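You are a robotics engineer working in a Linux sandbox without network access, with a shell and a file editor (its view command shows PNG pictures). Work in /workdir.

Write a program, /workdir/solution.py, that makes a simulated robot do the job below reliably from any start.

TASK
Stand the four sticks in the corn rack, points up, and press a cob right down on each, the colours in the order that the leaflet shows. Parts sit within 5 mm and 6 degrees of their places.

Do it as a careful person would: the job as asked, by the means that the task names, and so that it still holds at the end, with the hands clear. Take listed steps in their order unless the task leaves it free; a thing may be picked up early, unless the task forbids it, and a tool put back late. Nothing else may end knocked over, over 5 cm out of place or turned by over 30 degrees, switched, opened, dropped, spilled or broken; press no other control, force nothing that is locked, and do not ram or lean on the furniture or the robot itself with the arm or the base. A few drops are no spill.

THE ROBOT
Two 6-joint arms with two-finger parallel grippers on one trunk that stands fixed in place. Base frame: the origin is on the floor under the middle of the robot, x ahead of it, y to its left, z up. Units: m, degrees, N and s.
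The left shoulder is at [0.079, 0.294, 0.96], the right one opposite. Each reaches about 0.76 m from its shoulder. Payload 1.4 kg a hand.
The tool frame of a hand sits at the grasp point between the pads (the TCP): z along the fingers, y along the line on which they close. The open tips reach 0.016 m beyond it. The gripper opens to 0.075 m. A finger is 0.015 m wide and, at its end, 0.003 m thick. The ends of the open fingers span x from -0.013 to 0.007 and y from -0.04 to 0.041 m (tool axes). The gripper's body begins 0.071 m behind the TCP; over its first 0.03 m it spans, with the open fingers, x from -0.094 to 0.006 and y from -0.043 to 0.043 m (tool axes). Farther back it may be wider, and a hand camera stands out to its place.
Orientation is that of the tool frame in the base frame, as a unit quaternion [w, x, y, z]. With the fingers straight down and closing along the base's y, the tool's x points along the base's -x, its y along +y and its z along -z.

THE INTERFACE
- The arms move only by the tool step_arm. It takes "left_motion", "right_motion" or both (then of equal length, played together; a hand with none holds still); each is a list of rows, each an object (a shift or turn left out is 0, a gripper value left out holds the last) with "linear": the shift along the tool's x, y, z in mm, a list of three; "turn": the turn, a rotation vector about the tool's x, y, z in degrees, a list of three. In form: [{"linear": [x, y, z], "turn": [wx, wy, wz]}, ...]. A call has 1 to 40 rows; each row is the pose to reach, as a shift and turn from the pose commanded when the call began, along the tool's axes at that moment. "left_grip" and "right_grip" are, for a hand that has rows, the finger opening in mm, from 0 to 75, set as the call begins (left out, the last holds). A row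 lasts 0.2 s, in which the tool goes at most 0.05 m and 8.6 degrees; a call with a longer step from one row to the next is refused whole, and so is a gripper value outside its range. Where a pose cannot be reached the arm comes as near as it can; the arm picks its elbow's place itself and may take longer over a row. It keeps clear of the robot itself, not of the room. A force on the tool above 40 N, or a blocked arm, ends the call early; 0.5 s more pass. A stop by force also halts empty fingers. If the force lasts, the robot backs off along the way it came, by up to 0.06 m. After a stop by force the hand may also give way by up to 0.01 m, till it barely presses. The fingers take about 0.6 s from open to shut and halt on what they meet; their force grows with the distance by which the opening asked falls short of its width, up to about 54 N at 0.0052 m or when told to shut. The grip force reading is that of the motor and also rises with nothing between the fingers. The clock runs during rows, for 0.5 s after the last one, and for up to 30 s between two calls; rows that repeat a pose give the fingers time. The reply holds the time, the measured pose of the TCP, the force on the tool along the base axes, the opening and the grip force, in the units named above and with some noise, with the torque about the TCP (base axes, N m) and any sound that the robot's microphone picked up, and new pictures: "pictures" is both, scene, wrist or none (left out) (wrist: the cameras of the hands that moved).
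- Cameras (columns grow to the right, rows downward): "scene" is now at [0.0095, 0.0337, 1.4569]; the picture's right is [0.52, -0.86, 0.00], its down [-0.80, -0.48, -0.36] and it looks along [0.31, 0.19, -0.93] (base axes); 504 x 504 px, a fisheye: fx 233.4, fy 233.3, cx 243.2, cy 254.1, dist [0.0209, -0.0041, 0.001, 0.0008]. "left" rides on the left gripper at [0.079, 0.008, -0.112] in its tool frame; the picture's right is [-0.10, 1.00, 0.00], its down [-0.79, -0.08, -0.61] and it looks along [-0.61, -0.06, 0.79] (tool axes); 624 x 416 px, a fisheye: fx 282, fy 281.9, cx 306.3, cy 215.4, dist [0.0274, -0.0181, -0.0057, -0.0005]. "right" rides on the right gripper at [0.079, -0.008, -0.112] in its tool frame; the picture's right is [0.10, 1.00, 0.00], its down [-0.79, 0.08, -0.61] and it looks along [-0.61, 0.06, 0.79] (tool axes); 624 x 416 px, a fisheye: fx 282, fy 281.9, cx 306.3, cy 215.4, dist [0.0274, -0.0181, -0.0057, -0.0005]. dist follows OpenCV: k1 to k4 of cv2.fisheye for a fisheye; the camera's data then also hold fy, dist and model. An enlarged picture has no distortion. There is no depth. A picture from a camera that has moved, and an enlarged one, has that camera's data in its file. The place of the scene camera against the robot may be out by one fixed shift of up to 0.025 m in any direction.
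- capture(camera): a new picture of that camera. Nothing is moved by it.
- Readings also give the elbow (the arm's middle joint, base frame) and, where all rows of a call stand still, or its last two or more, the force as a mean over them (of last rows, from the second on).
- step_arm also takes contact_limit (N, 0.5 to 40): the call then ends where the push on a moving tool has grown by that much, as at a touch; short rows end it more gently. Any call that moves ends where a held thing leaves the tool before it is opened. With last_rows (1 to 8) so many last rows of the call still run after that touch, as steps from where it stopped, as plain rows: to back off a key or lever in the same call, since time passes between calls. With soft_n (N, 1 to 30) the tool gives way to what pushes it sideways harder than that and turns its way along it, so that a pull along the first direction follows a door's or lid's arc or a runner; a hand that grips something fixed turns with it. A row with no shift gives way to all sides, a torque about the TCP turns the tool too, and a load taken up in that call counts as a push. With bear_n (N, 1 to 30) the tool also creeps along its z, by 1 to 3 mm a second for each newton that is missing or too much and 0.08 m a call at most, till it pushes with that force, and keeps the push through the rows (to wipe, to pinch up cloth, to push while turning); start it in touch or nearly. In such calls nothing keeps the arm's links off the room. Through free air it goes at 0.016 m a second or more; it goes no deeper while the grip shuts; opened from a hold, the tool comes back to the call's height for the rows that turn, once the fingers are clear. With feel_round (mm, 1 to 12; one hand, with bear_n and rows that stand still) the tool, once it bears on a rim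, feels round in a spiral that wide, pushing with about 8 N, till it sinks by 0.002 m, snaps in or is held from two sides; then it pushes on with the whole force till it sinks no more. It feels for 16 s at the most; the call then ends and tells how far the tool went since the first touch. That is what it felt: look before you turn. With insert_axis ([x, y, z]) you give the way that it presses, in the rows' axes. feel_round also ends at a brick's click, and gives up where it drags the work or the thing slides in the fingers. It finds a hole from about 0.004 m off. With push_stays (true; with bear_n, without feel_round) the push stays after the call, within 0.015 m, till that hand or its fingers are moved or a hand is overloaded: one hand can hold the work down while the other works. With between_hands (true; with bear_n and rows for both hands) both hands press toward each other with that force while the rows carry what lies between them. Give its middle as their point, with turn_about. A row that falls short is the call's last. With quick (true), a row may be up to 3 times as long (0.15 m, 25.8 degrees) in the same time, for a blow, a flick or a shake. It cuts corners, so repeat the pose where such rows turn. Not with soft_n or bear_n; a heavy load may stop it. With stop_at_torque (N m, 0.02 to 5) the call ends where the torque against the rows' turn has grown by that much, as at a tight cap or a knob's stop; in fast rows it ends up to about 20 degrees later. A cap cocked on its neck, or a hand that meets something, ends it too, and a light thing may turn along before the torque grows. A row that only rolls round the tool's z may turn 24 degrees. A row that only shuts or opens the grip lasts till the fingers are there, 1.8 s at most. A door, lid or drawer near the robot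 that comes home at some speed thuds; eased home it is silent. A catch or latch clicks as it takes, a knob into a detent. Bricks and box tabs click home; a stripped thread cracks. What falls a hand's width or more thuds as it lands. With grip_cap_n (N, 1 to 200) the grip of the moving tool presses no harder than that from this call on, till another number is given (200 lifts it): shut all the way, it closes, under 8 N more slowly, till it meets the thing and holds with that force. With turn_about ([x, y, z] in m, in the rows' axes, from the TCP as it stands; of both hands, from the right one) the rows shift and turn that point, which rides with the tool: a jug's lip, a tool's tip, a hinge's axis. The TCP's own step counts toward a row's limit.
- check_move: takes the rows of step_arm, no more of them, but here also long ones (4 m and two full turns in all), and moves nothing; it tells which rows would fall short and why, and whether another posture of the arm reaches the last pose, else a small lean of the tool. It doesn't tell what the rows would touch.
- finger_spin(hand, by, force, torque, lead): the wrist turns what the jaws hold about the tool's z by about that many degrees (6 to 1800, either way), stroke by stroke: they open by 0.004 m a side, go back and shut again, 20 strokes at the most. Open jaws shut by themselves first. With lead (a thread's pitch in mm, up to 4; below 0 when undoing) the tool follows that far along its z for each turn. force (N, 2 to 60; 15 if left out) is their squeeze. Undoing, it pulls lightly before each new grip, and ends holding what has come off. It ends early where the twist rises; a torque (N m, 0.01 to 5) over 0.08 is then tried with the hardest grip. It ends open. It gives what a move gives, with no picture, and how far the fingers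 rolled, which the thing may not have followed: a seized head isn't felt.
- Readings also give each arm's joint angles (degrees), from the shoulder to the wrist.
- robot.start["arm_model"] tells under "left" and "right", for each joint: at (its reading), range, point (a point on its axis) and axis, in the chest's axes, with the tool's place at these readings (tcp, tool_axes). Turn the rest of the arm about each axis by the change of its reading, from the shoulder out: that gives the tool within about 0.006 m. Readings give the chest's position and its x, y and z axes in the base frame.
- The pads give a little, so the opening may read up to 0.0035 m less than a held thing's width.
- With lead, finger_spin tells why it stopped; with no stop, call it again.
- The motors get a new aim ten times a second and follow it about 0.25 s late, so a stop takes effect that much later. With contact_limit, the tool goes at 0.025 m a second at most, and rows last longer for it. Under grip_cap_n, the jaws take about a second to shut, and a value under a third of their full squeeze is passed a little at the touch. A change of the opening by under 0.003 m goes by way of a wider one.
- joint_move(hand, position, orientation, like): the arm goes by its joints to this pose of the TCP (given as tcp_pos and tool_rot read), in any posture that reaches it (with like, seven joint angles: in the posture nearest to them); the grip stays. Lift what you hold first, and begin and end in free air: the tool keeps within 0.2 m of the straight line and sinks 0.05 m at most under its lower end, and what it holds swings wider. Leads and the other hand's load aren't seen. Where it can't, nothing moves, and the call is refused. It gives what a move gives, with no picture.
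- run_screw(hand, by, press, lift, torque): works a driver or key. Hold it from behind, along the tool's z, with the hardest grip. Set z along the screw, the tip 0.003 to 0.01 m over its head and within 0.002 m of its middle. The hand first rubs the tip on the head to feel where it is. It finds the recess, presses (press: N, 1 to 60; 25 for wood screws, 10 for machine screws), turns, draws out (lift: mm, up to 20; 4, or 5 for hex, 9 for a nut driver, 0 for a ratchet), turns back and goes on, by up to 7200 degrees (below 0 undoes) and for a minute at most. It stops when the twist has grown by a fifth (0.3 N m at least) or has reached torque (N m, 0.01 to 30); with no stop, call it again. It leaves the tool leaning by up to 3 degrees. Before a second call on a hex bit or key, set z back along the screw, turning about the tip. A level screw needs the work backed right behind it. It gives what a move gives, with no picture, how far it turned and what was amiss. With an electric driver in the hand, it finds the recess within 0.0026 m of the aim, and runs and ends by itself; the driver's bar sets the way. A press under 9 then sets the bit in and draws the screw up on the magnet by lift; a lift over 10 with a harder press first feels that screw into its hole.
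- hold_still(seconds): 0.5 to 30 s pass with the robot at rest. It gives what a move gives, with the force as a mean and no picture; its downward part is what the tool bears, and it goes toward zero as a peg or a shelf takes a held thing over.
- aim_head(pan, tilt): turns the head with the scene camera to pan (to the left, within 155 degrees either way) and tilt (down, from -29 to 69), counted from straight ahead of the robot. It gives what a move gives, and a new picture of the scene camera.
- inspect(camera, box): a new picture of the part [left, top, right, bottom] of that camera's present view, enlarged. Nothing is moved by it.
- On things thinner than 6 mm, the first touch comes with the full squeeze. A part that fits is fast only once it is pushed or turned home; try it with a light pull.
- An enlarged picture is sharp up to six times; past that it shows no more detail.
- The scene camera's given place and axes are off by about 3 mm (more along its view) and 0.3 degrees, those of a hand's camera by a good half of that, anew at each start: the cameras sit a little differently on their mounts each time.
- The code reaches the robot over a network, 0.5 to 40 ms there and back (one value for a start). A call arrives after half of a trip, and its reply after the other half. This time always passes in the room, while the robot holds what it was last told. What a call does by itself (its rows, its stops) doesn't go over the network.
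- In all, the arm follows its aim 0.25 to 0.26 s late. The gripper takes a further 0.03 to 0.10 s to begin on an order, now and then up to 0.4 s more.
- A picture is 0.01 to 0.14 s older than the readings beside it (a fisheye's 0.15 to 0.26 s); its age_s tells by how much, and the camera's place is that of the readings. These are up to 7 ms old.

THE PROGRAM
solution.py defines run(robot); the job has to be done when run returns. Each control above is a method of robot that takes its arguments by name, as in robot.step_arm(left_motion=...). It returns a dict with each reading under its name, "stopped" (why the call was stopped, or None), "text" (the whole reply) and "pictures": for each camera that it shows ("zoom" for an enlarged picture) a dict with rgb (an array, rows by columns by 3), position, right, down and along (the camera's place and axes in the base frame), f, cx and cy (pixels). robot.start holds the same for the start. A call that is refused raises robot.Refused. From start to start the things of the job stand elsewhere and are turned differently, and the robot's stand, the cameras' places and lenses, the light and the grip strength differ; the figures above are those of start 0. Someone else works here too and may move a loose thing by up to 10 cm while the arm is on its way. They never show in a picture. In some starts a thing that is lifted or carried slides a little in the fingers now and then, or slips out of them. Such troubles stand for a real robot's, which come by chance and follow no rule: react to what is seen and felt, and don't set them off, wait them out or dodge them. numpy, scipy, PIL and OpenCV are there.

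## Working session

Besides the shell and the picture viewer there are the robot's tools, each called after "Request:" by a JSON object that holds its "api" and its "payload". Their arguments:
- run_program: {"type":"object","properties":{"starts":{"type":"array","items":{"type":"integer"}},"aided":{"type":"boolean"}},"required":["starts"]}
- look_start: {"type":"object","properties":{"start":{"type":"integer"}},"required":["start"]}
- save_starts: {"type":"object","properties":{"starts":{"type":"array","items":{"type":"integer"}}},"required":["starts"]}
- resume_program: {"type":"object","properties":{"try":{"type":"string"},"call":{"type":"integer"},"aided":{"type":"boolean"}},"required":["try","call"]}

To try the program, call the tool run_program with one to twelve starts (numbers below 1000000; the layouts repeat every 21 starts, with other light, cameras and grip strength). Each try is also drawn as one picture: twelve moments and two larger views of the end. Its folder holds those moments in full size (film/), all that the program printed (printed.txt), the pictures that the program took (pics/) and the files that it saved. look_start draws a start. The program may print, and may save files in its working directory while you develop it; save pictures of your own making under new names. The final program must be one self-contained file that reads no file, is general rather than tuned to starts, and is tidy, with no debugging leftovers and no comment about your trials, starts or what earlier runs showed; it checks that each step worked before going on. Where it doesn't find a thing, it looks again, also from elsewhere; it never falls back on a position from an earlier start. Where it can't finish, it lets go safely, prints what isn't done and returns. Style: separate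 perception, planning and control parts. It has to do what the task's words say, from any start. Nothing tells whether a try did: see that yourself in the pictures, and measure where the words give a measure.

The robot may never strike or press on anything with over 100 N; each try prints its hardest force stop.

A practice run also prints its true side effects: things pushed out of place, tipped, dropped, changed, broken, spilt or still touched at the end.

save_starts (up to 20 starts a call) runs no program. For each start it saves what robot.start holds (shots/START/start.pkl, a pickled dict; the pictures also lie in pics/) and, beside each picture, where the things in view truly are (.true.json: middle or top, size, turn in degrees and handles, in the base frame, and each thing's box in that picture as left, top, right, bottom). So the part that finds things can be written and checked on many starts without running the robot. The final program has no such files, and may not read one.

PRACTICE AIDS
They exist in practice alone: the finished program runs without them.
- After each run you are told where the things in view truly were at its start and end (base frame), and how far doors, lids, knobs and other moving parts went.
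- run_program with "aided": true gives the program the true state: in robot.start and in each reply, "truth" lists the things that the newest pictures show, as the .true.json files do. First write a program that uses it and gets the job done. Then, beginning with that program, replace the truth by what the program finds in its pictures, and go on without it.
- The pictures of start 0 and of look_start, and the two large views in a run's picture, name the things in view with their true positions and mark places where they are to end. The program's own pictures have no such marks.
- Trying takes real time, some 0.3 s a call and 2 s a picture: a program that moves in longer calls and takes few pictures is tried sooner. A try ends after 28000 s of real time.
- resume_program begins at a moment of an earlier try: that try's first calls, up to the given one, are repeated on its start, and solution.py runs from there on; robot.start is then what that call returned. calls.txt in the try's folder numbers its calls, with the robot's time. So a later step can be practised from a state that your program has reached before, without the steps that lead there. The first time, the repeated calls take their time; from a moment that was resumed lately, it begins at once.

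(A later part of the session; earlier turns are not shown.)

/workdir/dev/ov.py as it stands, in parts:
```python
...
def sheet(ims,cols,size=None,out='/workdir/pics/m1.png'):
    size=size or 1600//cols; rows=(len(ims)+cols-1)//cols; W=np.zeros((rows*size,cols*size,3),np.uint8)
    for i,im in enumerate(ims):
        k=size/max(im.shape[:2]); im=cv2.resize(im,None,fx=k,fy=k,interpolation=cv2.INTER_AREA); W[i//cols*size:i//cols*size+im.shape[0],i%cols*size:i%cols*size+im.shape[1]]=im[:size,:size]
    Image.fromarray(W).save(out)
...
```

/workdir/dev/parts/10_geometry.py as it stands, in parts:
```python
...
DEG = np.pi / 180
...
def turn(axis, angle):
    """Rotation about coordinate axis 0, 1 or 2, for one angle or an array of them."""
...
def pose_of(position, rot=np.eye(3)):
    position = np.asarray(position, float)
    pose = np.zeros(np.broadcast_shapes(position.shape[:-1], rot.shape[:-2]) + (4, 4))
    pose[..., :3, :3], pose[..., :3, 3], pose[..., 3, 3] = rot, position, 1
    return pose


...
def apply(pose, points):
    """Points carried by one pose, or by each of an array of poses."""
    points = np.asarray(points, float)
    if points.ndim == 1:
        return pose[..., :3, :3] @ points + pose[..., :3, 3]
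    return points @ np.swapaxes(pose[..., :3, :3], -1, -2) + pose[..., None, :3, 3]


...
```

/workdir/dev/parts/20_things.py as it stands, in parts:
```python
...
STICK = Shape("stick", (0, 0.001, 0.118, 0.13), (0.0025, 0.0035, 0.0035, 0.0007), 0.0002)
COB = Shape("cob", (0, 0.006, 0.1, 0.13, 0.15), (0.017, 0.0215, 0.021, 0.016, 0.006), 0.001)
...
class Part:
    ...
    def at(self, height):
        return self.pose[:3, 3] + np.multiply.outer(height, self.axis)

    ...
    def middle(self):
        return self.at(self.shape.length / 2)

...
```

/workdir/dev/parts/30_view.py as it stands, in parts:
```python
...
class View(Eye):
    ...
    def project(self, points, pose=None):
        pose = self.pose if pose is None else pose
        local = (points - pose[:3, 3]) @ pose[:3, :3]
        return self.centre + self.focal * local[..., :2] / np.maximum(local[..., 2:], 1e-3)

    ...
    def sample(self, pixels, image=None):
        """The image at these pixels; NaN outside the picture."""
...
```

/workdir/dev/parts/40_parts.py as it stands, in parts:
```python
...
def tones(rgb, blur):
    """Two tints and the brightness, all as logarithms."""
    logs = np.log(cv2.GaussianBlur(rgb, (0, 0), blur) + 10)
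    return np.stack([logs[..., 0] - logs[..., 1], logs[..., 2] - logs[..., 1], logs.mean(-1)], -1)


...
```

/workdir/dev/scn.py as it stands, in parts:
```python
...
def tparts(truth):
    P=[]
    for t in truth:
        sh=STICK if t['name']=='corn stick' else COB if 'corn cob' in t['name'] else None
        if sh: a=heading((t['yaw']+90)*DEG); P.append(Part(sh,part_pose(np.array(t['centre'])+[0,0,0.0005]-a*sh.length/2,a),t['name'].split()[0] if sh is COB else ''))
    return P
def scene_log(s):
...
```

```bash
cd /workdir/dev; cat parts/60_body.py x_common.py
```

```text
# ======================================================================================
# Control: the arms and cameras
# ======================================================================================

FRICTION_LAG = np.array([0.25, 0.95, 0.4, 0.45, 0.35, 0.33]) * DEG     # by which a joint trails its aim
WIDE_OPEN = 0.075


class Body:
    """The robot, spoken to in true poses and joint angles."""

    def __init__(self, robot):
        self.robot, self.reply = robot, robot.start
        self.calibration = Calibration()
        self.aim = {hand: self.read_joints(hand) for hand in HANDS}
        self.way = {hand: np.zeros(6) for hand in HANDS}        # in which each joint went last
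        self.load = dict.fromkeys(HANDS)
        self.lenses = dict(robot.start["pictures"])
        self.mounts = {hand: inverse(self.read_pose(hand)) @ camera_pose(self.lenses[hand]) for hand in HANDS}

    def read_pose(self, hand):
        w, x, y, z = self.reply[f"{hand}_tool_rot"]
        return pose_of(self.reply[f"{hand}_tcp_pos"], Rotation.from_quat([x, y, z, w]).as_matrix())

    def read_joints(self, hand):
        """The joint readings, sharpened by the tool's position, which is read more finely."""
        q = joints_from_reading(hand, self.reply[f"{hand}_joint angles"])
        moves = slopes(lambda q: forward(hand, q)[:3, 3], q)
        miss = self.reply[f"{hand}_tcp_pos"] - forward(hand, q)[:3, 3]
        return q + moves.T @ np.linalg.solve(moves @ moves.T + 0.06 ** 2 * np.eye(3), miss)

    def joints(self, hand):
        q = self.read_joints(hand)
        return q + self.calibration.joint_errors(hand, q)

    def pose(self, hand):
        return forward(hand, self.joints(hand))

    def opening(self, hand):
        return self.reply[f"{hand}_gripper_width"]

    def balls(self, hand):
        return arm_balls(hand, self.joints(hand), self.opening(hand), self.load[hand])

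    def as_read(self, hand, q):
        return q - self.calibration.joint_errors(hand, q - self.calibration.joint_errors(hand, q))

    def play(self, hand, aims, **options):
        """Send joint aims as rows of tool poses; returns why the robot stopped early, if it did."""
        for first in range(0, len(aims), 40):
            part = np.array(aims[first:first + 40])
            steps = difference(forward(hand, self.aim[hand]), forward(hand, part))
            rows = [{"linear": (step[:3] * 1000).tolist(), "turn": (step[3:] / DEG).tolist()} for step in steps]
            self.reply = self.robot.step_arm(**{f"{hand}_motion": rows}, **options)
            self.aim[hand] = part[-1]
            if self.reply["stopped"]:
                self.aim[hand], self.way[hand] = self.read_joints(hand), np.zeros(6)
                return self.reply["stopped"]
        return None

    def paced(self, hand, aims, stride=0.035):
        """The aims, with as many put between them as the limits of a row call for."""
        rows, last = [], self.aim[hand]
        for aim in aims:
            probe = forward(hand, np.linspace(last, aim, 9))
            steps = 8 * difference(probe[:-1], probe[1:])
            need = max(np.linalg.norm(steps[:, :3], axis=1).max() / stride,
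                       np.linalg.norm(steps[:, 3:], axis=1).max() / (7 * DEG), np.abs(aim - last).max() / (6 * DEG))
            rows += list(np.linspace(last, aim, int(need) + 2)[1:])
            last = aim
        return rows

    def leading(self, hand, waypoints):
        """Aims that make the joints pass the true waypoints in spite of their friction."""
        aims, last = [], self.read_joints(hand)
        for q in self.as_read(hand, np.array(waypoints)):
            self.way[hand] = np.where(np.abs(q - last) > 0.02 * DEG, np.sign(q - last), self.way[hand])
            aims.append(q + self.way[hand] * FRICTION_LAG)
            last = q
        return aims

    def follow(self, hand, waypoints, stride=0.035, **options):
        rows = self.paced(hand, self.leading(hand, waypoints), stride)
        return self.play(hand, rows + rows[-1:], **options)

    def glide(self, hand, pose, stride=0.02, **options):
        """Move the tool along a straight line."""
        here = self.pose(hand)
        step = difference(here, pose)
        count = int(max(np.linalg.norm(step[:3]) / (0.8 * stride), np.linalg.norm(step[3:]) / (5 * DEG))) + 1
        q = solve_joints(hand, between(here, pose, np.arange(1, count + 1) / count))
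        return self.play(hand, self.paced(hand, self.leading(hand, q), 0.045), **options)

    def grip(self, hand, opening, **options):
        self.play(hand, [self.aim[hand]], **{f"{hand}_grip": 1000 * opening}, **options)

    def turn_head(self, pan, tilt):
        self.reply = self.robot.aim_head(pan=pan / DEG, tilt=tilt / DEG)
        self.lenses["scene"] = self.reply["pictures"]["scene"]

    def place(self, view):
        view.pose, view.doubt = self.calibration.camera(view), self.calibration.doubt_against_rack(view)
        return view

    def look(self, camera, points, margin=0.2):
        """An enlarged view that shows these points with some margin, as far as the camera sees them."""
        lens = self.lenses[camera]
        if camera == "scene":
            joints, read = None, camera_pose(lens)
        else:
            self.reply = self.robot.hold_still(seconds=0.5)
            joints, read = self.read_joints(camera), self.read_pose(camera) @ self.mounts[camera]
        pixels = fisheye_pixels(lens, apply(inverse(self.calibration.camera(Eye(camera, joints, read))), points))
        size = np.array(lens["rgb"].shape[1::-1])
        half = np.clip(np.ptp(pixels, axis=0).max() * (0.5 + margin), size[0] / 12, size[1] / 2 - 1)
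        middle = np.clip((pixels.min(0) + pixels.max(0)) / 2, half, size - half - 1)
        box = [int(v) for v in np.r_[middle - half, middle + half]]
        return self.place(View(camera, self.robot.inspect(camera=camera, box=box)["pictures"]["zoom"], joints))


import pickle, time
np.set_printoptions(precision=2,suppress=True,linewidth=200)
def truth(body,name,reply=None):
    return [t for t in (reply or body.reply).get('truth',[]) if name in t['name']]
def go(body,room,hand,q,**k):
    room=replace(room,other_arm=body.balls(OTHER[hand]))
    r=body.follow(hand,plan_path(room,hand,body.joints(hand),q,body.opening(hand),body.load[hand]),**k)
    if r: print('STOPPED',r)
def setup(robot,count=7,log=None,tight=False):
    body=Body(robot); cal=body.calibration; room=Room(sides=(-0.42,0.55),boxes=((pose_of([0.6,0,0.75]),np.array([0.3,0.5,0.06])),))
    for h in HANDS: go(body,room,h,PARK[h])
    body.turn_head(0,48*DEG); body.truth0=body.reply.get('truth')
    v=body.look('scene',np.array([[0.35,0.45,0.74],[0.9,-0.4,0.74]]),0.0)
    cal.restart_rack(spot_rack(v,0.74))
    if tight:
        t=[t for t in body.truth0 if 'rack' in t['name']][0]; cal.restart_rack(pose_of([*t['centre'][:2],0.74],turn(2,t['yaw']*DEG)))
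        for k in (42,43,44): cal.prior[k,k]=0.0005**2
    v=body.look('scene',apply(cal.rack(),RACK_CORNERS)); sg=sight_rack(v,cal.rack(),v.doubt); cal.learn(sg)
    if log is not None: log.append((v,None))
    room.boxes+=((pose_of(cal.rack()[:3,3]+[0.18,-0.25,0.13]),np.array([0.1,0.27,0.15])),)
    for h in HANDS:
        for q in survey_postures(replace(room,other_arm=body.balls(OTHER[h])),h,cal.rack(),count):
            go(body,room,h,q)
            v=body.look(h,apply(cal.rack(),RACK_CORNERS),0.3); sg=sight_rack(v,cal.rack(),v.doubt)
            if log is not None: log.append((v,body.way[h].copy()))
            if sg is None: print(h,'none',q/DEG); continue
            P=np.array([0,0,0.045]); miss=(apply(inverse(sg.camera),P)-apply(inverse(cal.against_rack(v,cal.values)),P))*1000
            chi=cal.learn(sg)
            if chi>25: print(h,q/DEG,'miss',miss,'chi %.1f'%chi)
        go(body,room,h,PARK[h])
    if label_side([s for s,_ in cal.sights])<0: print('FLIPPED')
    print('rack',cal.values[42:45]*1000,cal.values[45]/DEG,[t for t in body.truth0 if 'rack' in t['name']][0]['centre'])
    room.boxes=room.boxes[1:]+((cal.rack()@pose_of([0,0,RACK_HEIGHT/2]),np.r_[RACK_HALF,RACK_HEIGHT/2]),)
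    return body,room

SHOTS=[]
def pack(v): return dict(camera=v.camera,joints=v.joints,pose=v.pose,doubt=v.doubt,pic=dict(rgb=v.raw.astype(np.uint8),f=v.focal,cx=v.centre[0],cy=v.centre[1],position=v.read_pose[:3,3],right=v.read_pose[:3,0],down=v.read_pose[:3,1],along=v.read_pose[:3,2]))
def shot(body,cam,part,tag,extra=()):
    pts=np.array([part.at(0),part.at(part.shape.length),*extra])
    v=body.look(cam,pts,0.25); body.seen=body.robot.last_zoom.get('truth',[])
    t=min([t for t in body.seen if part.shape.name in t['name'] and 'corn' in t['name']] or [None],key=lambda t:0 if t is None else np.linalg.norm(t['centre']-part.middle))
    SHOTS.append(dict(pack(v),tag=tag,part=part.pose.copy(),shape=part.shape.name,colour=part.colour,truth=t,tools={h:body.pose(h) for h in HANDS},open={h:body.opening(h) for h in HANDS},rack=body.calibration.rack()))
    if t: print(tag,cam,'truth-model',(t['centre']-part.middle)*1000,'tilt',t['tilt'],'z',t['centre'][2])
    return t
class Spy:
    def __init__(s,r): s.r=r; s.start=r.start; s.Refused=r.Refused
    def __getattr__(s,n):
        def f(**k):
            o=getattr(s.r,n)(**k)
            if n=='inspect': s.last_zoom=o
            if o.get('stopped'): print('  stopped:',o['stopped'])
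            return o
        return f
def save(body,name,**more):
    pickle.dump(SHOTS,open('shots.pkl','wb'))
    c=body.calibration
    pickle.dump(dict(values=c.values,cov=c.covariance,aim=body.aim,way=body.way,lenses=body.lenses,mounts=body.mounts,truth0=body.truth0,**more),open(name+'.pkl','wb'))
    print('saved',name,'at',body.reply['time_s'])
def restore(robot,path):
    d=pickle.load(open(path,'rb')); b=Body.__new__(Body); b.robot,b.reply=robot,robot.start; b.calibration=Calibration()
    b.calibration.values,b.calibration.covariance=d['values'],d['cov']; b.load=dict.fromkeys(HANDS)
    for k in ('aim','way','lenses','mounts','truth0'): setattr(b,k,d[k])
    return b,d
def true_parts(body):
    P=[]
    for t in body.truth0:
        sh=STICK if t['name']=='corn stick' else COB if 'corn cob' in t['name'] else None
        if sh: a=heading((t['yaw']+90)*DEG); P.append(Part(sh,part_pose(np.array(t['centre'])+[0,0,0.0005]-a*sh.length/2,a),t['name'].split()[0] if sh is COB else ''))
    return P
def creep(body,h,T,tol=0.001,n=10):
    for it in range(n):
        e=difference(body.pose(h),T)
        if np.linalg.norm(e[:3])<tol and np.linalg.norm(e[3:])<0.8*DEG: break
        body.play(h,[solve_joints(h,forward(h,body.aim[h])@nudge(0.8*e))])
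    return it,difference(body.pose(h),T)[:3]*1000
def upd(body,h):
    L=body.load[h]; L.part.pose=body.pose(h)@L.seat; return L.part
def fix(body,h,t):
    p=upd(body,h); p.pose=shifted(p.pose,t['centre']-p.middle); body.load[h].seat=inverse(body.pose(h))@p.pose
def helper_view(body,room,h,target,az0):
    room=replace(room,other_arm=body.balls(OTHER[h])); rng=np.random.default_rng(0); n=2000
    az=az0+rng.uniform(30,100,n)*DEG*(1 if h=='right' else -1); d=rng.uniform(0.2,0.45,n); el=rng.uniform(10,50,n)*DEG
    q=solve_joints(h,viewpoint(h,target,d,az,el)); ok=(joint_room(q)>4*DEG)&(room.clearance(h,q,0.075)>0.03)
    k=np.argmin(np.where(ok,d+0.2*el+0.2*np.abs(np.abs(az-az0)-80*DEG),9)); print('helper',ok.sum(),d[k],el[k]/DEG,(az[k]-az0)/DEG); return q[k]
def x_pick(body,room,part,h,g):
    H=HANDLING[part.shape]; T=part.pose@g
    body.grip(h,0.075); go(body,room,h,solve_joints(h,backed(T,STAND_OFF))); shot(body,h,part,'prepick')
    body.grip(h,H.opening); body.glide(h,backed(T,0.01)); print('creep',creep(body,h,T,0.002)); shot(body,h,part,'atpick')
    body.grip(h,0.0); print('closed',body.opening(h),body.reply[h+'_grasp_force'])
    body.load[h]=Load(part,inverse(body.pose(h))@part.pose); body.glide(h,shifted(T,0.07*Z)); fix(body,h,shot(body,h,upd(body,h),'lifted'))
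def x_pass(body,room,h,route):
    o=OTHER[h]; part=body.load[h].part; H=HANDLING[part.shape]
    q,g=plan_hand_over(room,h,body.load[h],route,np.array([0.45,0.0,0.92])); go(body,room,h,q); upd(body,h)
    body.grip(o,0.075); go(body,room,o,solve_joints(o,backed(part.pose@g,STAND_OFF)))
    shot(body,h,part,'giver'); fix(body,h,shot(body,o,part,'taker')); 0
    body.grip(o,H.opening); T=part.pose@g; body.glide(o,T); print('creep',creep(body,o,T,0.0015))
    body.grip(o,0.0); print('closed',body.opening(o),body.reply[o+'_grasp_force'],body.reply[o+'_force'],body.reply[h+'_force']); body.look('scene',np.array([part.middle]),0)
    body.load[o]=Load(upd(body,h),inverse(body.pose(o))@part.pose); body.load[h]=None
    body.grip(h,H.opening); body.glide(h,backed(body.pose(h),STAND_OFF)); body.grip(h,0.075); print('held',body.opening(o))
    shot(body,o,upd(body,o),'taken'); fix(body,o,shot(body,h,part,'given')); print('tcp in part',inverse(body.load[o].seat)[:3,3]*1000)

def probe(body,h,part,tag=''):
    r=body.robot.inspect(camera='right' if h=='left' else 'left',box=[206,40,406,240])
    t=min([t for t in r['truth'] if part.shape.name in t['name'] and 'corn' in t['name']] or [None],key=lambda t:0 if t is None else np.linalg.norm(t['centre']-part.middle))
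    return t and (t['centre'],t['tilt'])
```

```bash
cd /workdir/dev; cat x7.py x8.py lib.py ov.py scn.py layouts.py t_plan.py t_fit.py; ls ../runs ../shots 2>/dev/null; ls ../runs/008*/ | head -40
```

```text
def run(robot):
    robot=Spy(robot); body,room=setup(robot,6,tight=True); rack=body.calibration.rack()
    parts=true_parts(body); part=max([p for p in parts if p.shape is STICK],key=lambda p:p.middle[1]); room.parts=[p for p in parts if p is not part]
    hole=apply(rack,RACK_HOLES[0]); goal=part_pose(hole-0.03*Z,Z); route=Route(room,STICK,goal)
    h,g=plan_pick(room,part,route); x_pick(body,room,part,h,g)
    x_pass(body,room,h,route); o,h=h,OTHER[h]
    T=best_placing(room,h,inverse(body.load[h].seat)[None],STICK,goal)[0][0]
    go(body,room,o,PARK[o]); go(body,room,h,solve_joints(h,shifted(T,0.05*Z)))
    go(body,room,o,helper_view(body,room,o,hole+0.05*Z,np.arctan2(T[1,2],T[0,2])))
    print(creep(body,h,shifted(T,0.04*Z))); shot(body,h,upd(body,h),'hover',[hole]); fix(body,h,shot(body,o,part,'hover',[hole])); shot(body,'scene',part,'hover',[hole])
    save(body,'hover',seat=body.load[h].seat,h=h)
    for z in [0.036,0.033,0.03,0.027,0.024,0.02,0.015,0.01,0.005,0,-0.005,-0.01,-0.015,-0.02]:
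        T=best_placing(room,h,inverse(body.load[h].seat)[None],STICK,goal)[0][0]; G=shifted(T,z*Z)
        c=creep(body,h,G,0.001,8 if z>0.03 else 3)
        print('%.3f'%z,c,'model',(upd(body,h).at(0)-hole)*1000,'F',body.reply[h+'_force'],(body.aim[h]-body.read_joints(h))/DEG,probe(body,h,part) if round(z*1000)%10 in(0,3) else '')
        if (upd(body,h).at(0)-hole)[2]-(z-0.03)>0.006: break
    print(probe(body,h,part)); body.grip(h,0.03); body.glide(h,backed(body.pose(h),0.05)); print(probe(body,h,part)); shot(body,h,part,'stands'); shot(body,o,part,'stands')
    save(body,'stands')
def run(robot):
    robot=Spy(robot); body,d=restore(robot,'/workdir/runs/014_start7/stands.pkl'); rack=body.calibration.rack()
    room=Room(sides=(-0.42,0.55),boxes=((rack@pose_of([0,0,RACK_HEIGHT/2]),np.r_[RACK_HALF,RACK_HEIGHT/2]),(pose_of(rack[:3,3]+[0.18,-0.25,0.13]),np.array([0.1,0.27,0.15]))))
    hole=np.array([0.571,0.229,0.785]); stick=Part(STICK,part_pose(hole-0.038*Z,Z))
    parts=true_parts(body); part=[p for p in parts if p.colour=='yellow'][0]; others=[p for p in parts if p is not part and p.shape is COB]
    proom=replace(room,parts=others); room.parts=others+[stick]
    goal=part_pose(hole+0.03*Z,Z); route=Route(proom,COB,goal)
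    go(body,room,'right',PARK['right'])
    h,g=plan_pick(room,part,route); print(h,g[2,3],np.arcsin(-g[2,2])/DEG); x_pick(body,room,part,h,g); o=OTHER[h]
    print(body.robot.hold_still(seconds=1)[h+'_force'],'tcp in part',inverse(body.load[h].seat)[:3,3]*1000)
    place=lambda:best_placing(proom,h,inverse(body.load[h].seat)[None],COB,goal)[0][0]
    T=place(); go(body,room,h,solve_joints(h,shifted(T,0.09*Z)))
    go(body,room,o,helper_view(body,room,o,hole+0.1*Z,np.arctan2(T[1,2],T[0,2])))
    print(creep(body,h,shifted(T,0.072*Z))); shot(body,h,upd(body,h),'hover',[hole]); fix(body,h,shot(body,o,part,'hover',[hole]))
    save(body,'hover',seat=body.load[h].seat,h=h); T=place()
    for z in [0.068,0.062,0.056,0.05,0.044,0.038,0.03,0.02,0.01,0,-0.01,-0.02]:
        c=creep(body,h,shifted(T,z*Z),0.0015,6 if z>0.062 else 3)
        print('%.3f'%(z+0.03),'model',(upd(body,h).at(0)-hole)*1000,'F',body.reply[h+'_force'],((body.aim[h]-body.read_joints(h))/DEG)[1:4],probe(body,h,part))
        if body.reply[h+'_force'][2]>25 or body.reply['stopped']: break
    shot(body,h,part,'pressed'); shot(body,o,part,'pressed')
    body.aim_=body.aim[h]; body.play(h,body.paced(h,[body.read_joints(h)])); body.grip(h,0.075); body.glide(h,backed(body.pose(h),0.06)); print(probe(body,h,part)); shot(body,h,part,'stands',[hole]); shot(body,o,part,'stands',[hole])
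    save(body,'stands')
import glob,pickle,time,json,sys,os
from PIL import Image
for f in sorted(glob.glob('/workdir/dev/parts/*.py')): exec(compile(open(f).read(),f,'exec'))
np.set_printoptions(precision=2,suppress=True,linewidth=200)
def loadpic(f):
    j=json.load(open(f.replace('.png','.json'))); j['rgb']=np.array(Image.open(f).convert('RGB')); return j
exec(open('/workdir/dev/lib.py').read())
def mkview(s):
    v=View(s['camera'],s['pic'],s['joints']); v.pose=s['pose']; v.doubt=s['doubt']; return v
def draw_pts(im,px,col,r=1):
    for p in px:
        if np.all(np.abs(p)<3000): cv2.circle(im,tuple(int(round(a*8)) for a in p),int(r*8),col,1,cv2.LINE_AA,3)
def sheet(ims,cols,size=None,out='/workdir/pics/m1.png'):
    size=size or 1600//cols; rows=(len(ims)+cols-1)//cols; W=np.zeros((rows*size,cols*size,3),np.uint8)
    for i,im in enumerate(ims):
        k=size/max(im.shape[:2]); im=cv2.resize(im,None,fx=k,fy=k,interpolation=cv2.INTER_AREA); W[i//cols*size:i//cols*size+im.shape[0],i%cols*size:i%cols*size+im.shape[1]]=im[:size,:size]
    Image.fromarray(W).save(out)
def show_fit(fit,v,label=''):
    view=fit.views[v]; im=view.raw.astype(np.uint8).copy()
    for g,G in enumerate(fit.guesses):
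        c0=inverse(G.part.pose)@view.pose; draw_pts(im,view.project(outline(view,G.part.shape,c0,60)[0],c0),(0,128,255),0.7)
        c=fit.camera(v,g); draw_pts(im,view.project(outline(view,G.part.shape,c,120)[0],c),(255,0,255),0.7)
        S=fit.silhouettes.get((v,g))
        if S: draw_pts(im,S.marks.pixels,(0,255,0),0.5)
        label+=' %.2f'%fit.agreement(g,v)
    cv2.putText(im,label,(5,25),0,0.8,(0,255,255),2); return im
exec(open('/workdir/dev/ov.py').read())
def tparts(truth):
    P=[]
    for t in truth:
        sh=STICK if t['name']=='corn stick' else COB if 'corn cob' in t['name'] else None
        if sh: a=heading((t['yaw']+90)*DEG); P.append(Part(sh,part_pose(np.array(t['centre'])+[0,0,0.0005]-a*sh.length/2,a),t['name'].split()[0] if sh is COB else ''))
    return P
def scene_log(s):
    log=pickle.load(open(f'/workdir/runs/008_start{s}/log.pkl','rb')); T={}
    for r in log:
        for t in r['truth']: T[(t['name'],tuple(t['centre']))]=t
    T=list(T.values()); V=[View('scene',r['pictures']['zoom'],None) for r in log[1:]]
    t=[t for t in T if 'rack' in t['name']][0]; rack=pose_of([*t['centre'][:2],0.74],turn(2,t['yaw']*DEG))
    cal=Calibration(); cal.restart_rack(rack)
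    for k in (42,43,44): cal.prior[k,k]=0.0005**2
    cal.prior[45,45]=(0.4*DEG)**2
    v=V[1]; v.pose=cal.camera(v); cal.learn(sight_rack(v,rack,cal.doubt_against_rack(v)))
    for v in V: v.pose=cal.camera(v); v.doubt=cal.doubt_against_rack(v)
    return V,T,cal
import json,numpy as np
def layout(s):
    T={}
    for k in (s,s+21,s+42):
        for c in ['scene','left','right']:
            try: L=json.load(open(f'/workdir/shots/{k}/pics/000_{c}.true.json'))['things']
            except: continue
            for t in L: T[(t['name'],tuple(t['centre']))]=t
    o={'sticks':[],'cobs':{}}
    for t in T.values():
        y=np.radians(t['yaw']); c=np.array(t['centre'])
        if t['name']=='corn rack': o['rack']=(c,y); o['holes']=[np.array([c[0]+k*np.cos(y),c[1]+k*np.sin(y),0.785]) for k in (-.105,-.035,.035,.105)]
        elif t['name']=='corn stick': o['sticks'].append((c,y+np.pi/2))
        elif 'corn cob' in t['name']: o['cobs'][t['name'].split()[0]]=(c,y+np.pi/2)
    o['sticks'].sort(key=lambda a:-a[0][1])
    return o
exec(open('/workdir/dev/lib.py').read())
from layouts import layout
DEPTH=0.03
def nm(h,g): return f'{h[0]}{g[2,3]*1000:.0f}/{np.arcsin(-g[2,2])/DEG:.0f}'
for s in map(int,sys.argv[1:]):
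    L=layout(s); rack=pose_of([*L['rack'][0][:2],0.74],turn(2,L['rack'][1]))
    cobs={k:Part(COB,part_pose(c-0.075*heading(a),heading(a)),k) for k,(c,a) in L['cobs'].items()}
    sticks=[Part(STICK,part_pose(c-0.065*heading(a),heading(a))) for c,a in L['sticks']]
    parts=list(cobs.values())+sticks
    boxes=((rack@pose_of([0,0,RACK_HEIGHT/2]),np.r_[RACK_HALF,RACK_HEIGHT/2]),)
    out=[]; t=time.time()
    for i,p in enumerate(sticks+[cobs[k] for k in ('yellow','purple','white','red')]):
        goal=part_pose(apply(rack,RACK_HOLES[i%4])+(-DEPTH if i<4 else 0.04)*Z,Z)
        room=Room(sides=(-0.42,0.55),boxes=boxes,parts=[a for a in parts if a is not p]); proom=replace(room,parts=[a for a in room.parts if i<4 or a is not sticks[i-4]])
        R=Route(proom,p.shape,goal); txt=''
        try:
            h,g=plan_pick(room,p,R); txt=nm(h,g)
            for k in range(4):
                if R.direct(h,g[None])[0]>=R.onward(h,g[None]).max(): txt+='(%.1f)'%best_placing(proom,h,g[None],p.shape,goal)[1][0]; break
                q,g2=plan_hand_over(room,h,Load(p,inverse(g)),R,np.array([0.45,0.0,0.92])); h=OTHER[h]; txt+=f'>[{hand_gaps(p.shape,g,g2)*1000:.0f}]'+nm(h,g2); g=g2
        except Trouble as e: txt+=' '+str(e)
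        out.append(txt); p.pose=goal
    print(s,'%.0fs'%(time.time()-t),' | '.join(out))
exec(open('/workdir/dev/ov.py').read())
ims=[]; rng=np.random.default_rng(0)
for run in ('014','015'):
  for s in pickle.load(open(f'../runs/{run}_start7/shots.pkl','rb')):
    if s['tag'] in ('atpick','pressed','stands') or s['camera']=='scene': continue
    v=mkview(s); v.doubt=v.doubt+np.diag(np.r_[np.full(3,0.003),np.full(3,0.3*DEG)]**2); sh=STICK if s['shape']=='stick' else COB
    part=Part(sh,s['part']@nudge(np.r_[rng.normal(0,0.004,3),rng.normal(0,0.03,2),0]),s['colour'] or 'wood')
    balls=[carried(s['tools'][h],hand_balls(s['open'][h])) for h in HANDS]
    t=time.time(); fit=Fit([v],[Guess(part,pose_doubt(0.006,4*DEG,0.06))],lambda view,p,P:np.any([hidden_by_balls(view.eye,P,*b) for b in balls],0))
    P=v.pose@inverse(fit.camera(0,0)); print(s['tag'],'%.2fs'%(time.time()-t),(apply(P,sh.length/2*Z)-s['truth']['centre'])*1000,'tilt %.1f'%(np.arccos(P[2,2])/DEG),s['truth']['tilt'],'swell %.1f'%fit.state[-1])
    ims.append(show_fit(fit,0,s['tag']))
sheet(ims[:12],4)
../runs:
002_start1
004_start0
005_start0
006_start12
006_start17
006_start6
007_start6
007_start7
008_start0
008_start1
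008_start10
008_start18
008_start2
008_start20
008_start3
008_start5
008_start9
009_start12
009_start6
009_start7
009_start9
010_start6
011_start6
012_start7
013_start7
014_start7
015_start7

../shots:
0
1
10
11
12
13
14
15
16
17
18
19
2
20
21
22
26
3
4
42
5
6
7
8
9
../runs/008_start0/:
calls.txt
film
film.png
log.pkl
pics
printed.txt
solution.py

../runs/008_start1/:
calls.txt
film
film.png
log.pkl
pics
printed.txt
solution.py

../runs/008_start10/:
calls.txt
film
film.png
log.pkl
pics
printed.txt
solution.py

../runs/008_start18/:
calls.txt
film
film.png
log.pkl
pics
printed.txt
solution.py

../runs/008_start2/:
calls.txt
film
film.png
```

```bash
cd /workdir/dev; cat > t_v.py <<'E'
exec(open('/workdir/dev/scn.py').read())
ims=[]
for s in (0,5,10,18):
    V,T,cal=scene_log(s)
    ims+= [V[0].raw.astype(np.uint8), V[4].raw.astype(np.uint8)]
    print(s,[ (v.raw.shape, round(v.focal)) for v in V])
sheet(ims,4)
E
python3 t_v.py; cat ../runs/008_start0/calls.txt; tail -30 ../runs/008_start0/solution.py
```

```text
0 [((504, 504, 3), 395), ((504, 504, 3), 892), ((504, 504, 3), 770), ((504, 504, 3), 834), ((504, 504, 3), 734)]
5 [((504, 504, 3), 395), ((504, 504, 3), 891), ((504, 504, 3), 770), ((504, 504, 3), 834), ((504, 504, 3), 735)]
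10 [((504, 504, 3), 395), ((504, 504, 3), 891), ((504, 504, 3), 770), ((504, 504, 3), 833), ((504, 504, 3), 734)]
18 [((504, 504, 3), 394), ((504, 504, 3), 891), ((504, 504, 3), 770), ((504, 504, 3), 833), ((504, 504, 3), 734)]
1 2.2 s step_arm
2 4.8 s step_arm
3 6.2 s aim_head
4 6.2 s inspect
5 6.3 s inspect
6 6.3 s inspect
7 6.4 s inspect
8 6.5 s inspect
        r=np.hypot(x,y); t=np.arctan2(r,z); k=c['dist']; td=t*(1+k[0]*t**2+k[1]*t**4+k[2]*t**6+k[3]*t**8)
        return np.c_[c['cx']+c['f']*td*x/r,c['cy']+c['fy']*td*y/r]
    return np.c_[c['cx']+c['f']*x/z,c['cy']+c['f']*y/z]
CAMP={'left':np.array([0.079,0.008,-0.112]),'right':np.array([0.079,-0.008,-0.112])}
def look_pose(h,target,dist,az,el,off=15,roll=0):
    """camera at dist from target, sight az / el (down); target off degrees toward the picture's top"""
    sight=np.array([np.cos(D(el))*np.cos(D(az)),np.cos(D(el))*np.sin(D(az)),-np.sin(D(el))])
    R=tool(az,el+37.7-off); R=Rot.from_rotvec(sight*D(roll)).as_matrix()@R
    return np.array(target)-sight*dist-R@CAMP[h],R
def handcam(A,h):
    c=dict(A.r.start['pictures'][h]); p0=np.array(A.r.start[h+'_tcp_pos']); Ra=quat2R(A.r.start[h+'_tool_rot'])
    p,R=A.pose(h); M=R@Ra.T
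    c['position']=p+M@(c['position']-p0)
    for k in ('right','down','along'): c[k]=M@c[k]
    return c
def zoom(A,h,P,w,cam=None):
    c=cam or handcam(A,h); H,W=c['rgb'].shape[:2]
    u,v=cam_project(c,np.array(P))[0]; u=np.clip(u,w,W-w); v=np.clip(v,w,H-w)
    return A.r.inspect(camera=h,box=[int(u-w),int(v-w),int(u+w),int(v+w)])
def run(robot):
    A=Arm(robot); log=[]
    A.jmove('left',[0.24,0.42,1.0],tool(25,85))
    A.jmove('right',[0.24,-0.3,1.0],tool(0,85),hold=3)
    r=robot.aim_head(pan=0,tilt=48); c=r['pictures']['scene']; log.append(r)
    log.append(zoom(A,'scene',[0.62,0,0.76],120,c))
    for P,w in (([0.66,0.07,0.76],62),([0.49,0.17,0.76],66),([0.5,-0.17,0.76],62),([0.82,-0.17,0.87],70)):
        log.append(zoom(A,'scene',P,w,c))
    for t in r['truth']:
        if 'leaflet' in t['name']: print(t)
    pickle.dump(log,open('log.pkl','wb'))
```

View /workdir/pics/m1.png

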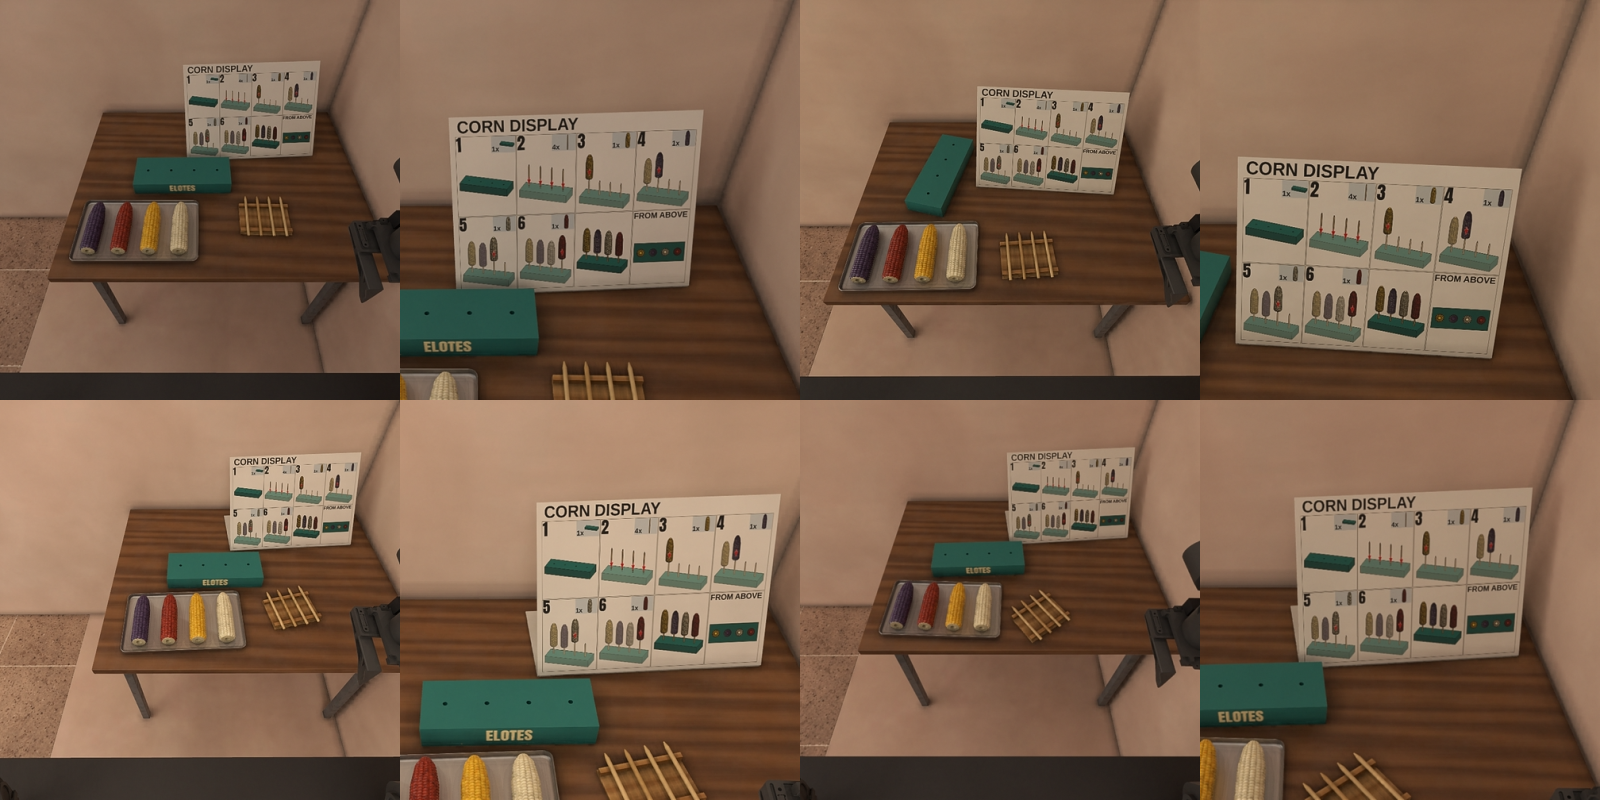

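```bash
cd /workdir/dev; cat > t_v.py <<'E'
exec(open('/workdir/dev/scn.py').read())
ims=[]
for s in (0,18,9):
    V,T,cal=scene_log(s)
    P=[p for p in tparts(T) if p.shape is STICK]; c=V[3].project(np.mean([p.middle for p in P],0)).astype(int)
    ims.append(cv2.resize(V[3].raw.astype(np.uint8)[c[1]-100:c[1]+100,c[0]-100:c[0]+100],None,fx=3,fy=3,interpolation=cv2.INTER_CUBIC))
for s,(x,y) in ((0,(326,316)),(18,(390,285))):
    V,T,cal=scene_log(s)
    ims.append(cv2.resize(V[4].raw.astype(np.uint8)[y-70:y+70,x-100:x+40],None,fx=4,fy=4,interpolation=cv2.INTER_CUBIC))
sheet(ims,3)
E
python3 t_v.py; cat ../shots/6/pics/000_scene.true.json | python3 -c "
import json,sys
for t in json.load(sys.stdin)['things']: print({k:v for k,v in t.items() if k!='box'})"
```

```text
{'name': 'corn rack', 'centre': [0.7, 0.03, 0.762], 'size': [0.29, 0.11, 0.045], 'yaw': -90.0, 'tilt': 0, 'foot_top_z': [0.74, 0.785]}
{'name': 'corn stick', 'centre': [0.475, -0.125, 0.759], 'size': [0.007, 0.007, 0.13], 'yaw': -100.0, 'tilt': 90, 'foot_top_z': [0.756, 0.763]}
{'name': 'corn stick', 'centre': [0.469, -0.158, 0.759], 'size': [0.007, 0.007, 0.13], 'yaw': -100.0, 'tilt': 90, 'foot_top_z': [0.756, 0.763]}
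{'name': 'corn stick', 'centre': [0.463, -0.192, 0.759], 'size': [0.007, 0.007, 0.13], 'yaw': -100.0, 'tilt': 90, 'foot_top_z': [0.756, 0.763]}
{'name': 'corn stick', 'centre': [0.457, -0.225, 0.759], 'size': [0.007, 0.007, 0.13], 'yaw': -100.0, 'tilt': 90, 'foot_top_z': [0.756, 0.763]}
{'name': 'yellow corn cob', 'centre': [0.526, 0.08, 0.765], 'size': [0.044, 0.043, 0.15], 'yaw': -92.0, 'tilt': 90, 'foot_top_z': [0.744, 0.787]}
{'name': 'purple corn cob', 'centre': [0.531, 0.234, 0.765], 'size': [0.044, 0.043, 0.15], 'yaw': -92.0, 'tilt': 90, 'foot_top_z': [0.744, 0.787]}
{'name': 'white corn cob', 'centre': [0.523, 0.003, 0.765], 'size': [0.044, 0.043, 0.15], 'yaw': -92.0, 'tilt': 90, 'foot_top_z': [0.744, 0.787]}
{'name': 'red corn cob', 'centre': [0.529, 0.157, 0.765], 'size': [0.044, 0.043, 0.15], 'yaw': -92.0, 'tilt': 90, 'foot_top_z': [0.744, 0.787]}
{'name': 'cob tray', 'centre': [0.527, 0.119, 0.747], 'size': [0.33, 0.19, 0.014], 'yaw': -92.0, 'tilt': 0, 'foot_top_z': [0.74, 0.754]}
{'name': 'stick rest', 'centre': [0.463, -0.175, 0.748], 'size': [0.14, 0.1, 0.016], 'yaw': -100.0, 'tilt': 0, 'foot_top_z': [0.74, 0.756]}
```

View /workdir/pics/m1.png

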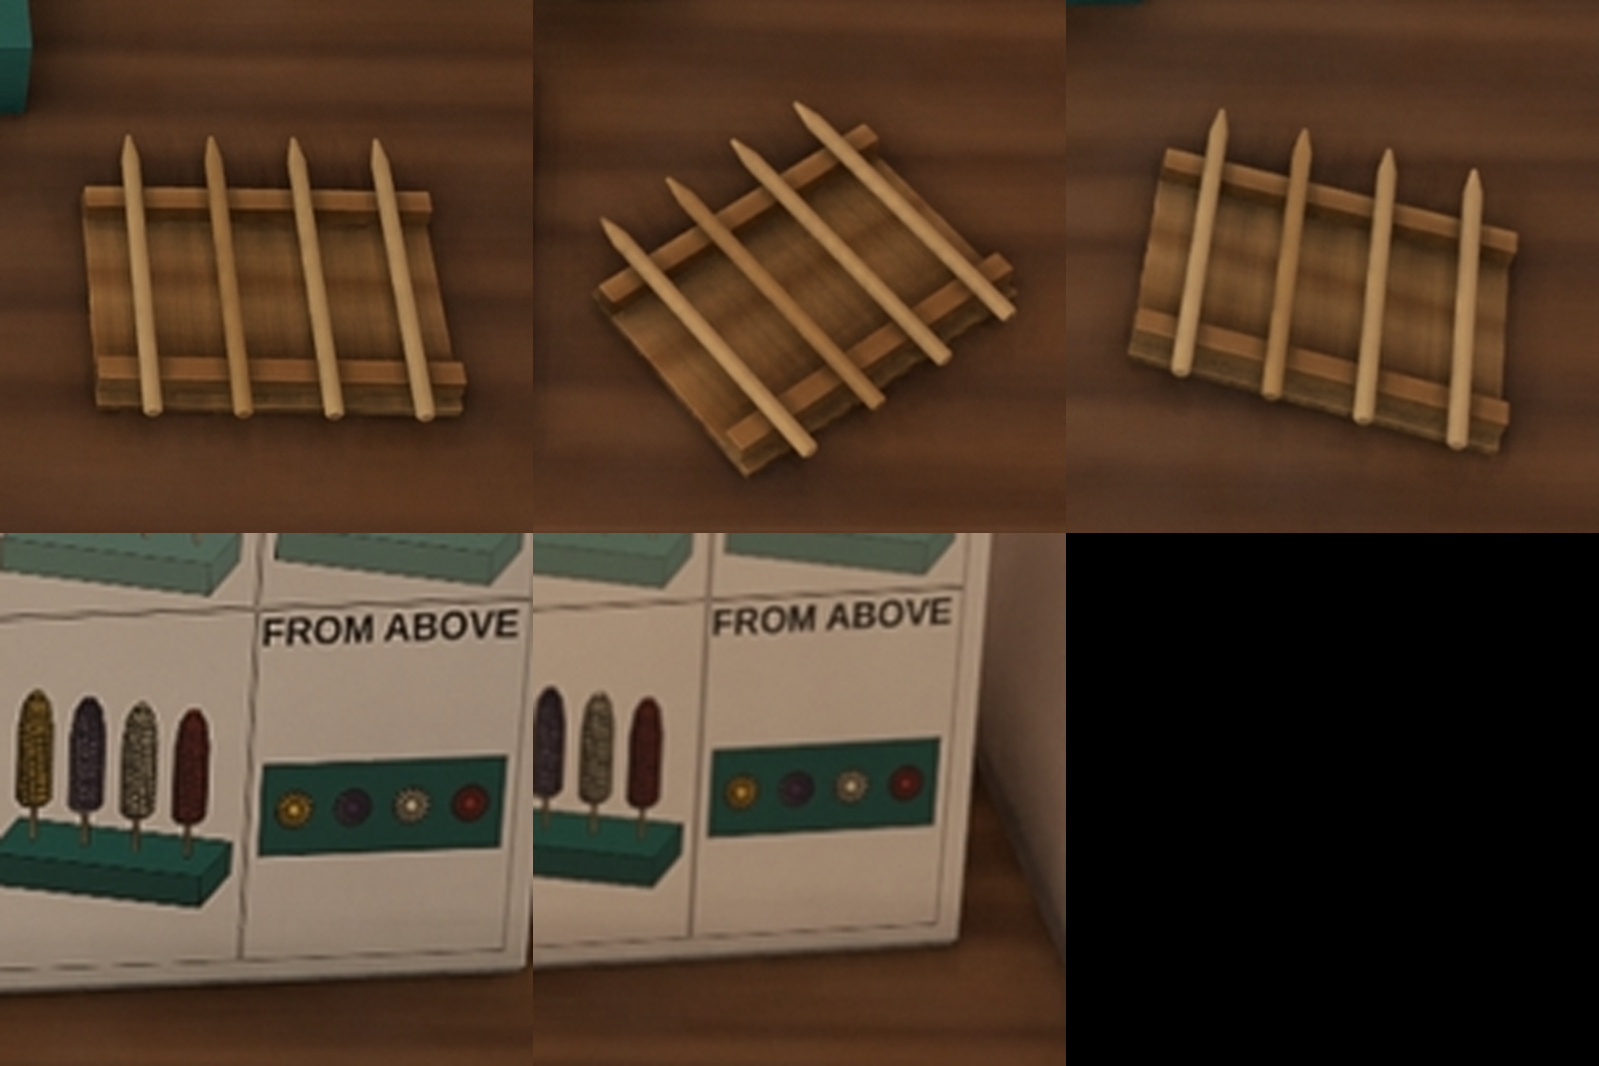

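```bash
cd /workdir/dev; cat > t_v.py <<'E'
exec(open('/workdir/dev/scn.py').read())
for s in (0,1,2,3,5,9,10,18,20):
    V,T,cal=scene_log(s); v=V[3]; im=tones(v.raw,1.0)
    P=sorted([p for p in tparts(T) if p.shape is STICK],key=lambda p:-p.middle[1]); out=[]
    for p in P: out.append(np.nanmedian(v.sample(v.project(p.at(np.linspace(0.01,0.11,30))),im),0))
    t=[t for t in T if 'rest' in t['name']][0]; R=pose_of([*t['centre'][:2],0.756],turn(2,t['yaw']*DEG))
    for y in (-0.038,0.038): out.append(np.nanmedian(v.sample(v.project(apply(R,np.array([[x,y,0] for x in np.r_[-0.04:-0.028:5j,-0.006:0.006:5j,0.028:0.04:5j]]))),im),0))
    out.append(np.nanmedian(v.sample(v.project(apply(R,np.array([[x,y,-0.012] for y in (-.01,0,.01) for x in np.r_[-0.04:-0.028:5j,-0.006:0.006:5j,0.028:0.04:5j]]))),im),0))
    print(s,*out)
for s in (0,5,18):
    V,T,cal=scene_log(s); v=V[2]; im=tones(v.raw,2.5)
    print([(p.colour,np.nanmedian(v.sample(v.project(p.at(np.linspace(0.01,0.13,30))),im),0)) for p in tparts(T) if p.shape is COB])
E
python3 t_v.py
```

```text
0 [ 0.24 -0.4   4.87] [ 0.3  -0.5   4.68] [ 0.24 -0.41  4.85] [ 0.24 -0.4   4.87] [ 0.4  -0.52  4.32] [ 0.4  -0.55  4.42] [ 0.39 -0.54  4.26]
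1 [ 0.25 -0.44  4.82] [ 0.3  -0.52  4.64] [ 0.25 -0.45  4.79] [ 0.24 -0.43  4.82] [ 0.41 -0.57  4.25] [ 0.4  -0.6   4.33] [ 0.38 -0.58  4.19]
2 [ 0.24 -0.39  4.84] [ 0.3  -0.49  4.64] [ 0.24 -0.41  4.83] [ 0.24 -0.39  4.84] [ 0.38 -0.49  4.39] [ 0.38 -0.51  4.43] [ 0.36 -0.5   4.36]
3 [ 0.23 -0.39  5.11] [ 0.28 -0.49  4.95] [ 0.22 -0.4   5.13] [ 0.22 -0.38  5.11] [ 0.38 -0.52  4.69] [ 0.37 -0.52  4.7 ] [ 0.34 -0.52  4.59]
5 [ 0.25 -0.43  4.87] [ 0.3 -0.5  4.7] [ 0.24 -0.43  4.86] [ 0.24 -0.41  4.89] [ 0.42 -0.55  4.38] [ 0.4  -0.55  4.38] [ 0.36 -0.54  4.31]
9 [ 0.24 -0.38  4.89] [ 0.3  -0.47  4.71] [ 0.25 -0.39  4.85] [ 0.24 -0.38  4.9 ] [ 0.38 -0.5   4.45] [ 0.38 -0.5   4.44] [ 0.35 -0.5   4.34]
10 [ 0.24 -0.4   5.07] [ 0.3  -0.52  4.85] [ 0.25 -0.43  4.99] [ 0.25 -0.41  5.01] [ 0.43 -0.59  4.53] [ 0.4  -0.57  4.55] [ 0.38 -0.57  4.47]
18 [ 0.26 -0.41  4.9 ] [ 0.33 -0.49  4.69] [ 0.26 -0.41  4.85] [ 0.26 -0.4   4.88] [ 0.43 -0.55  4.37] [ 0.42 -0.55  4.37] [ 0.39 -0.53  4.32]
20 [ 0.28 -0.44  4.73] [ 0.33 -0.52  4.57] [ 0.27 -0.45  4.72] [ 0.27 -0.43  4.77] [ 0.4  -0.53  4.35] [ 0.4  -0.56  4.42] [ 0.38 -0.56  4.31]
[('yellow', array([ 0.35, -1.16,  4.52], dtype=float32)), ('purple', array([0.29, 0.22, 3.94], dtype=float32)), ('white', array([ 0.14, -0.27,  4.97], dtype=float32)), ('red', array([ 0.92, -0.32,  3.94], dtype=float32))]
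[('yellow', array([ 0.36, -1.15,  4.51], dtype=float32)), ('purple', array([0.28, 0.18, 3.92], dtype=float32)), ('white', array([ 0.15, -0.3 ,  4.98], dtype=float32)), ('red', array([ 0.9 , -0.34,  3.92], dtype=float32))]
[('yellow', array([ 0.38, -1.15,  4.55], dtype=float32)), ('purple', array([0.3 , 0.19, 3.98], dtype=float32)), ('white', array([ 0.17, -0.3 ,  4.98], dtype=float32)), ('red', array([ 0.91, -0.32,  3.99], dtype=float32))]
```

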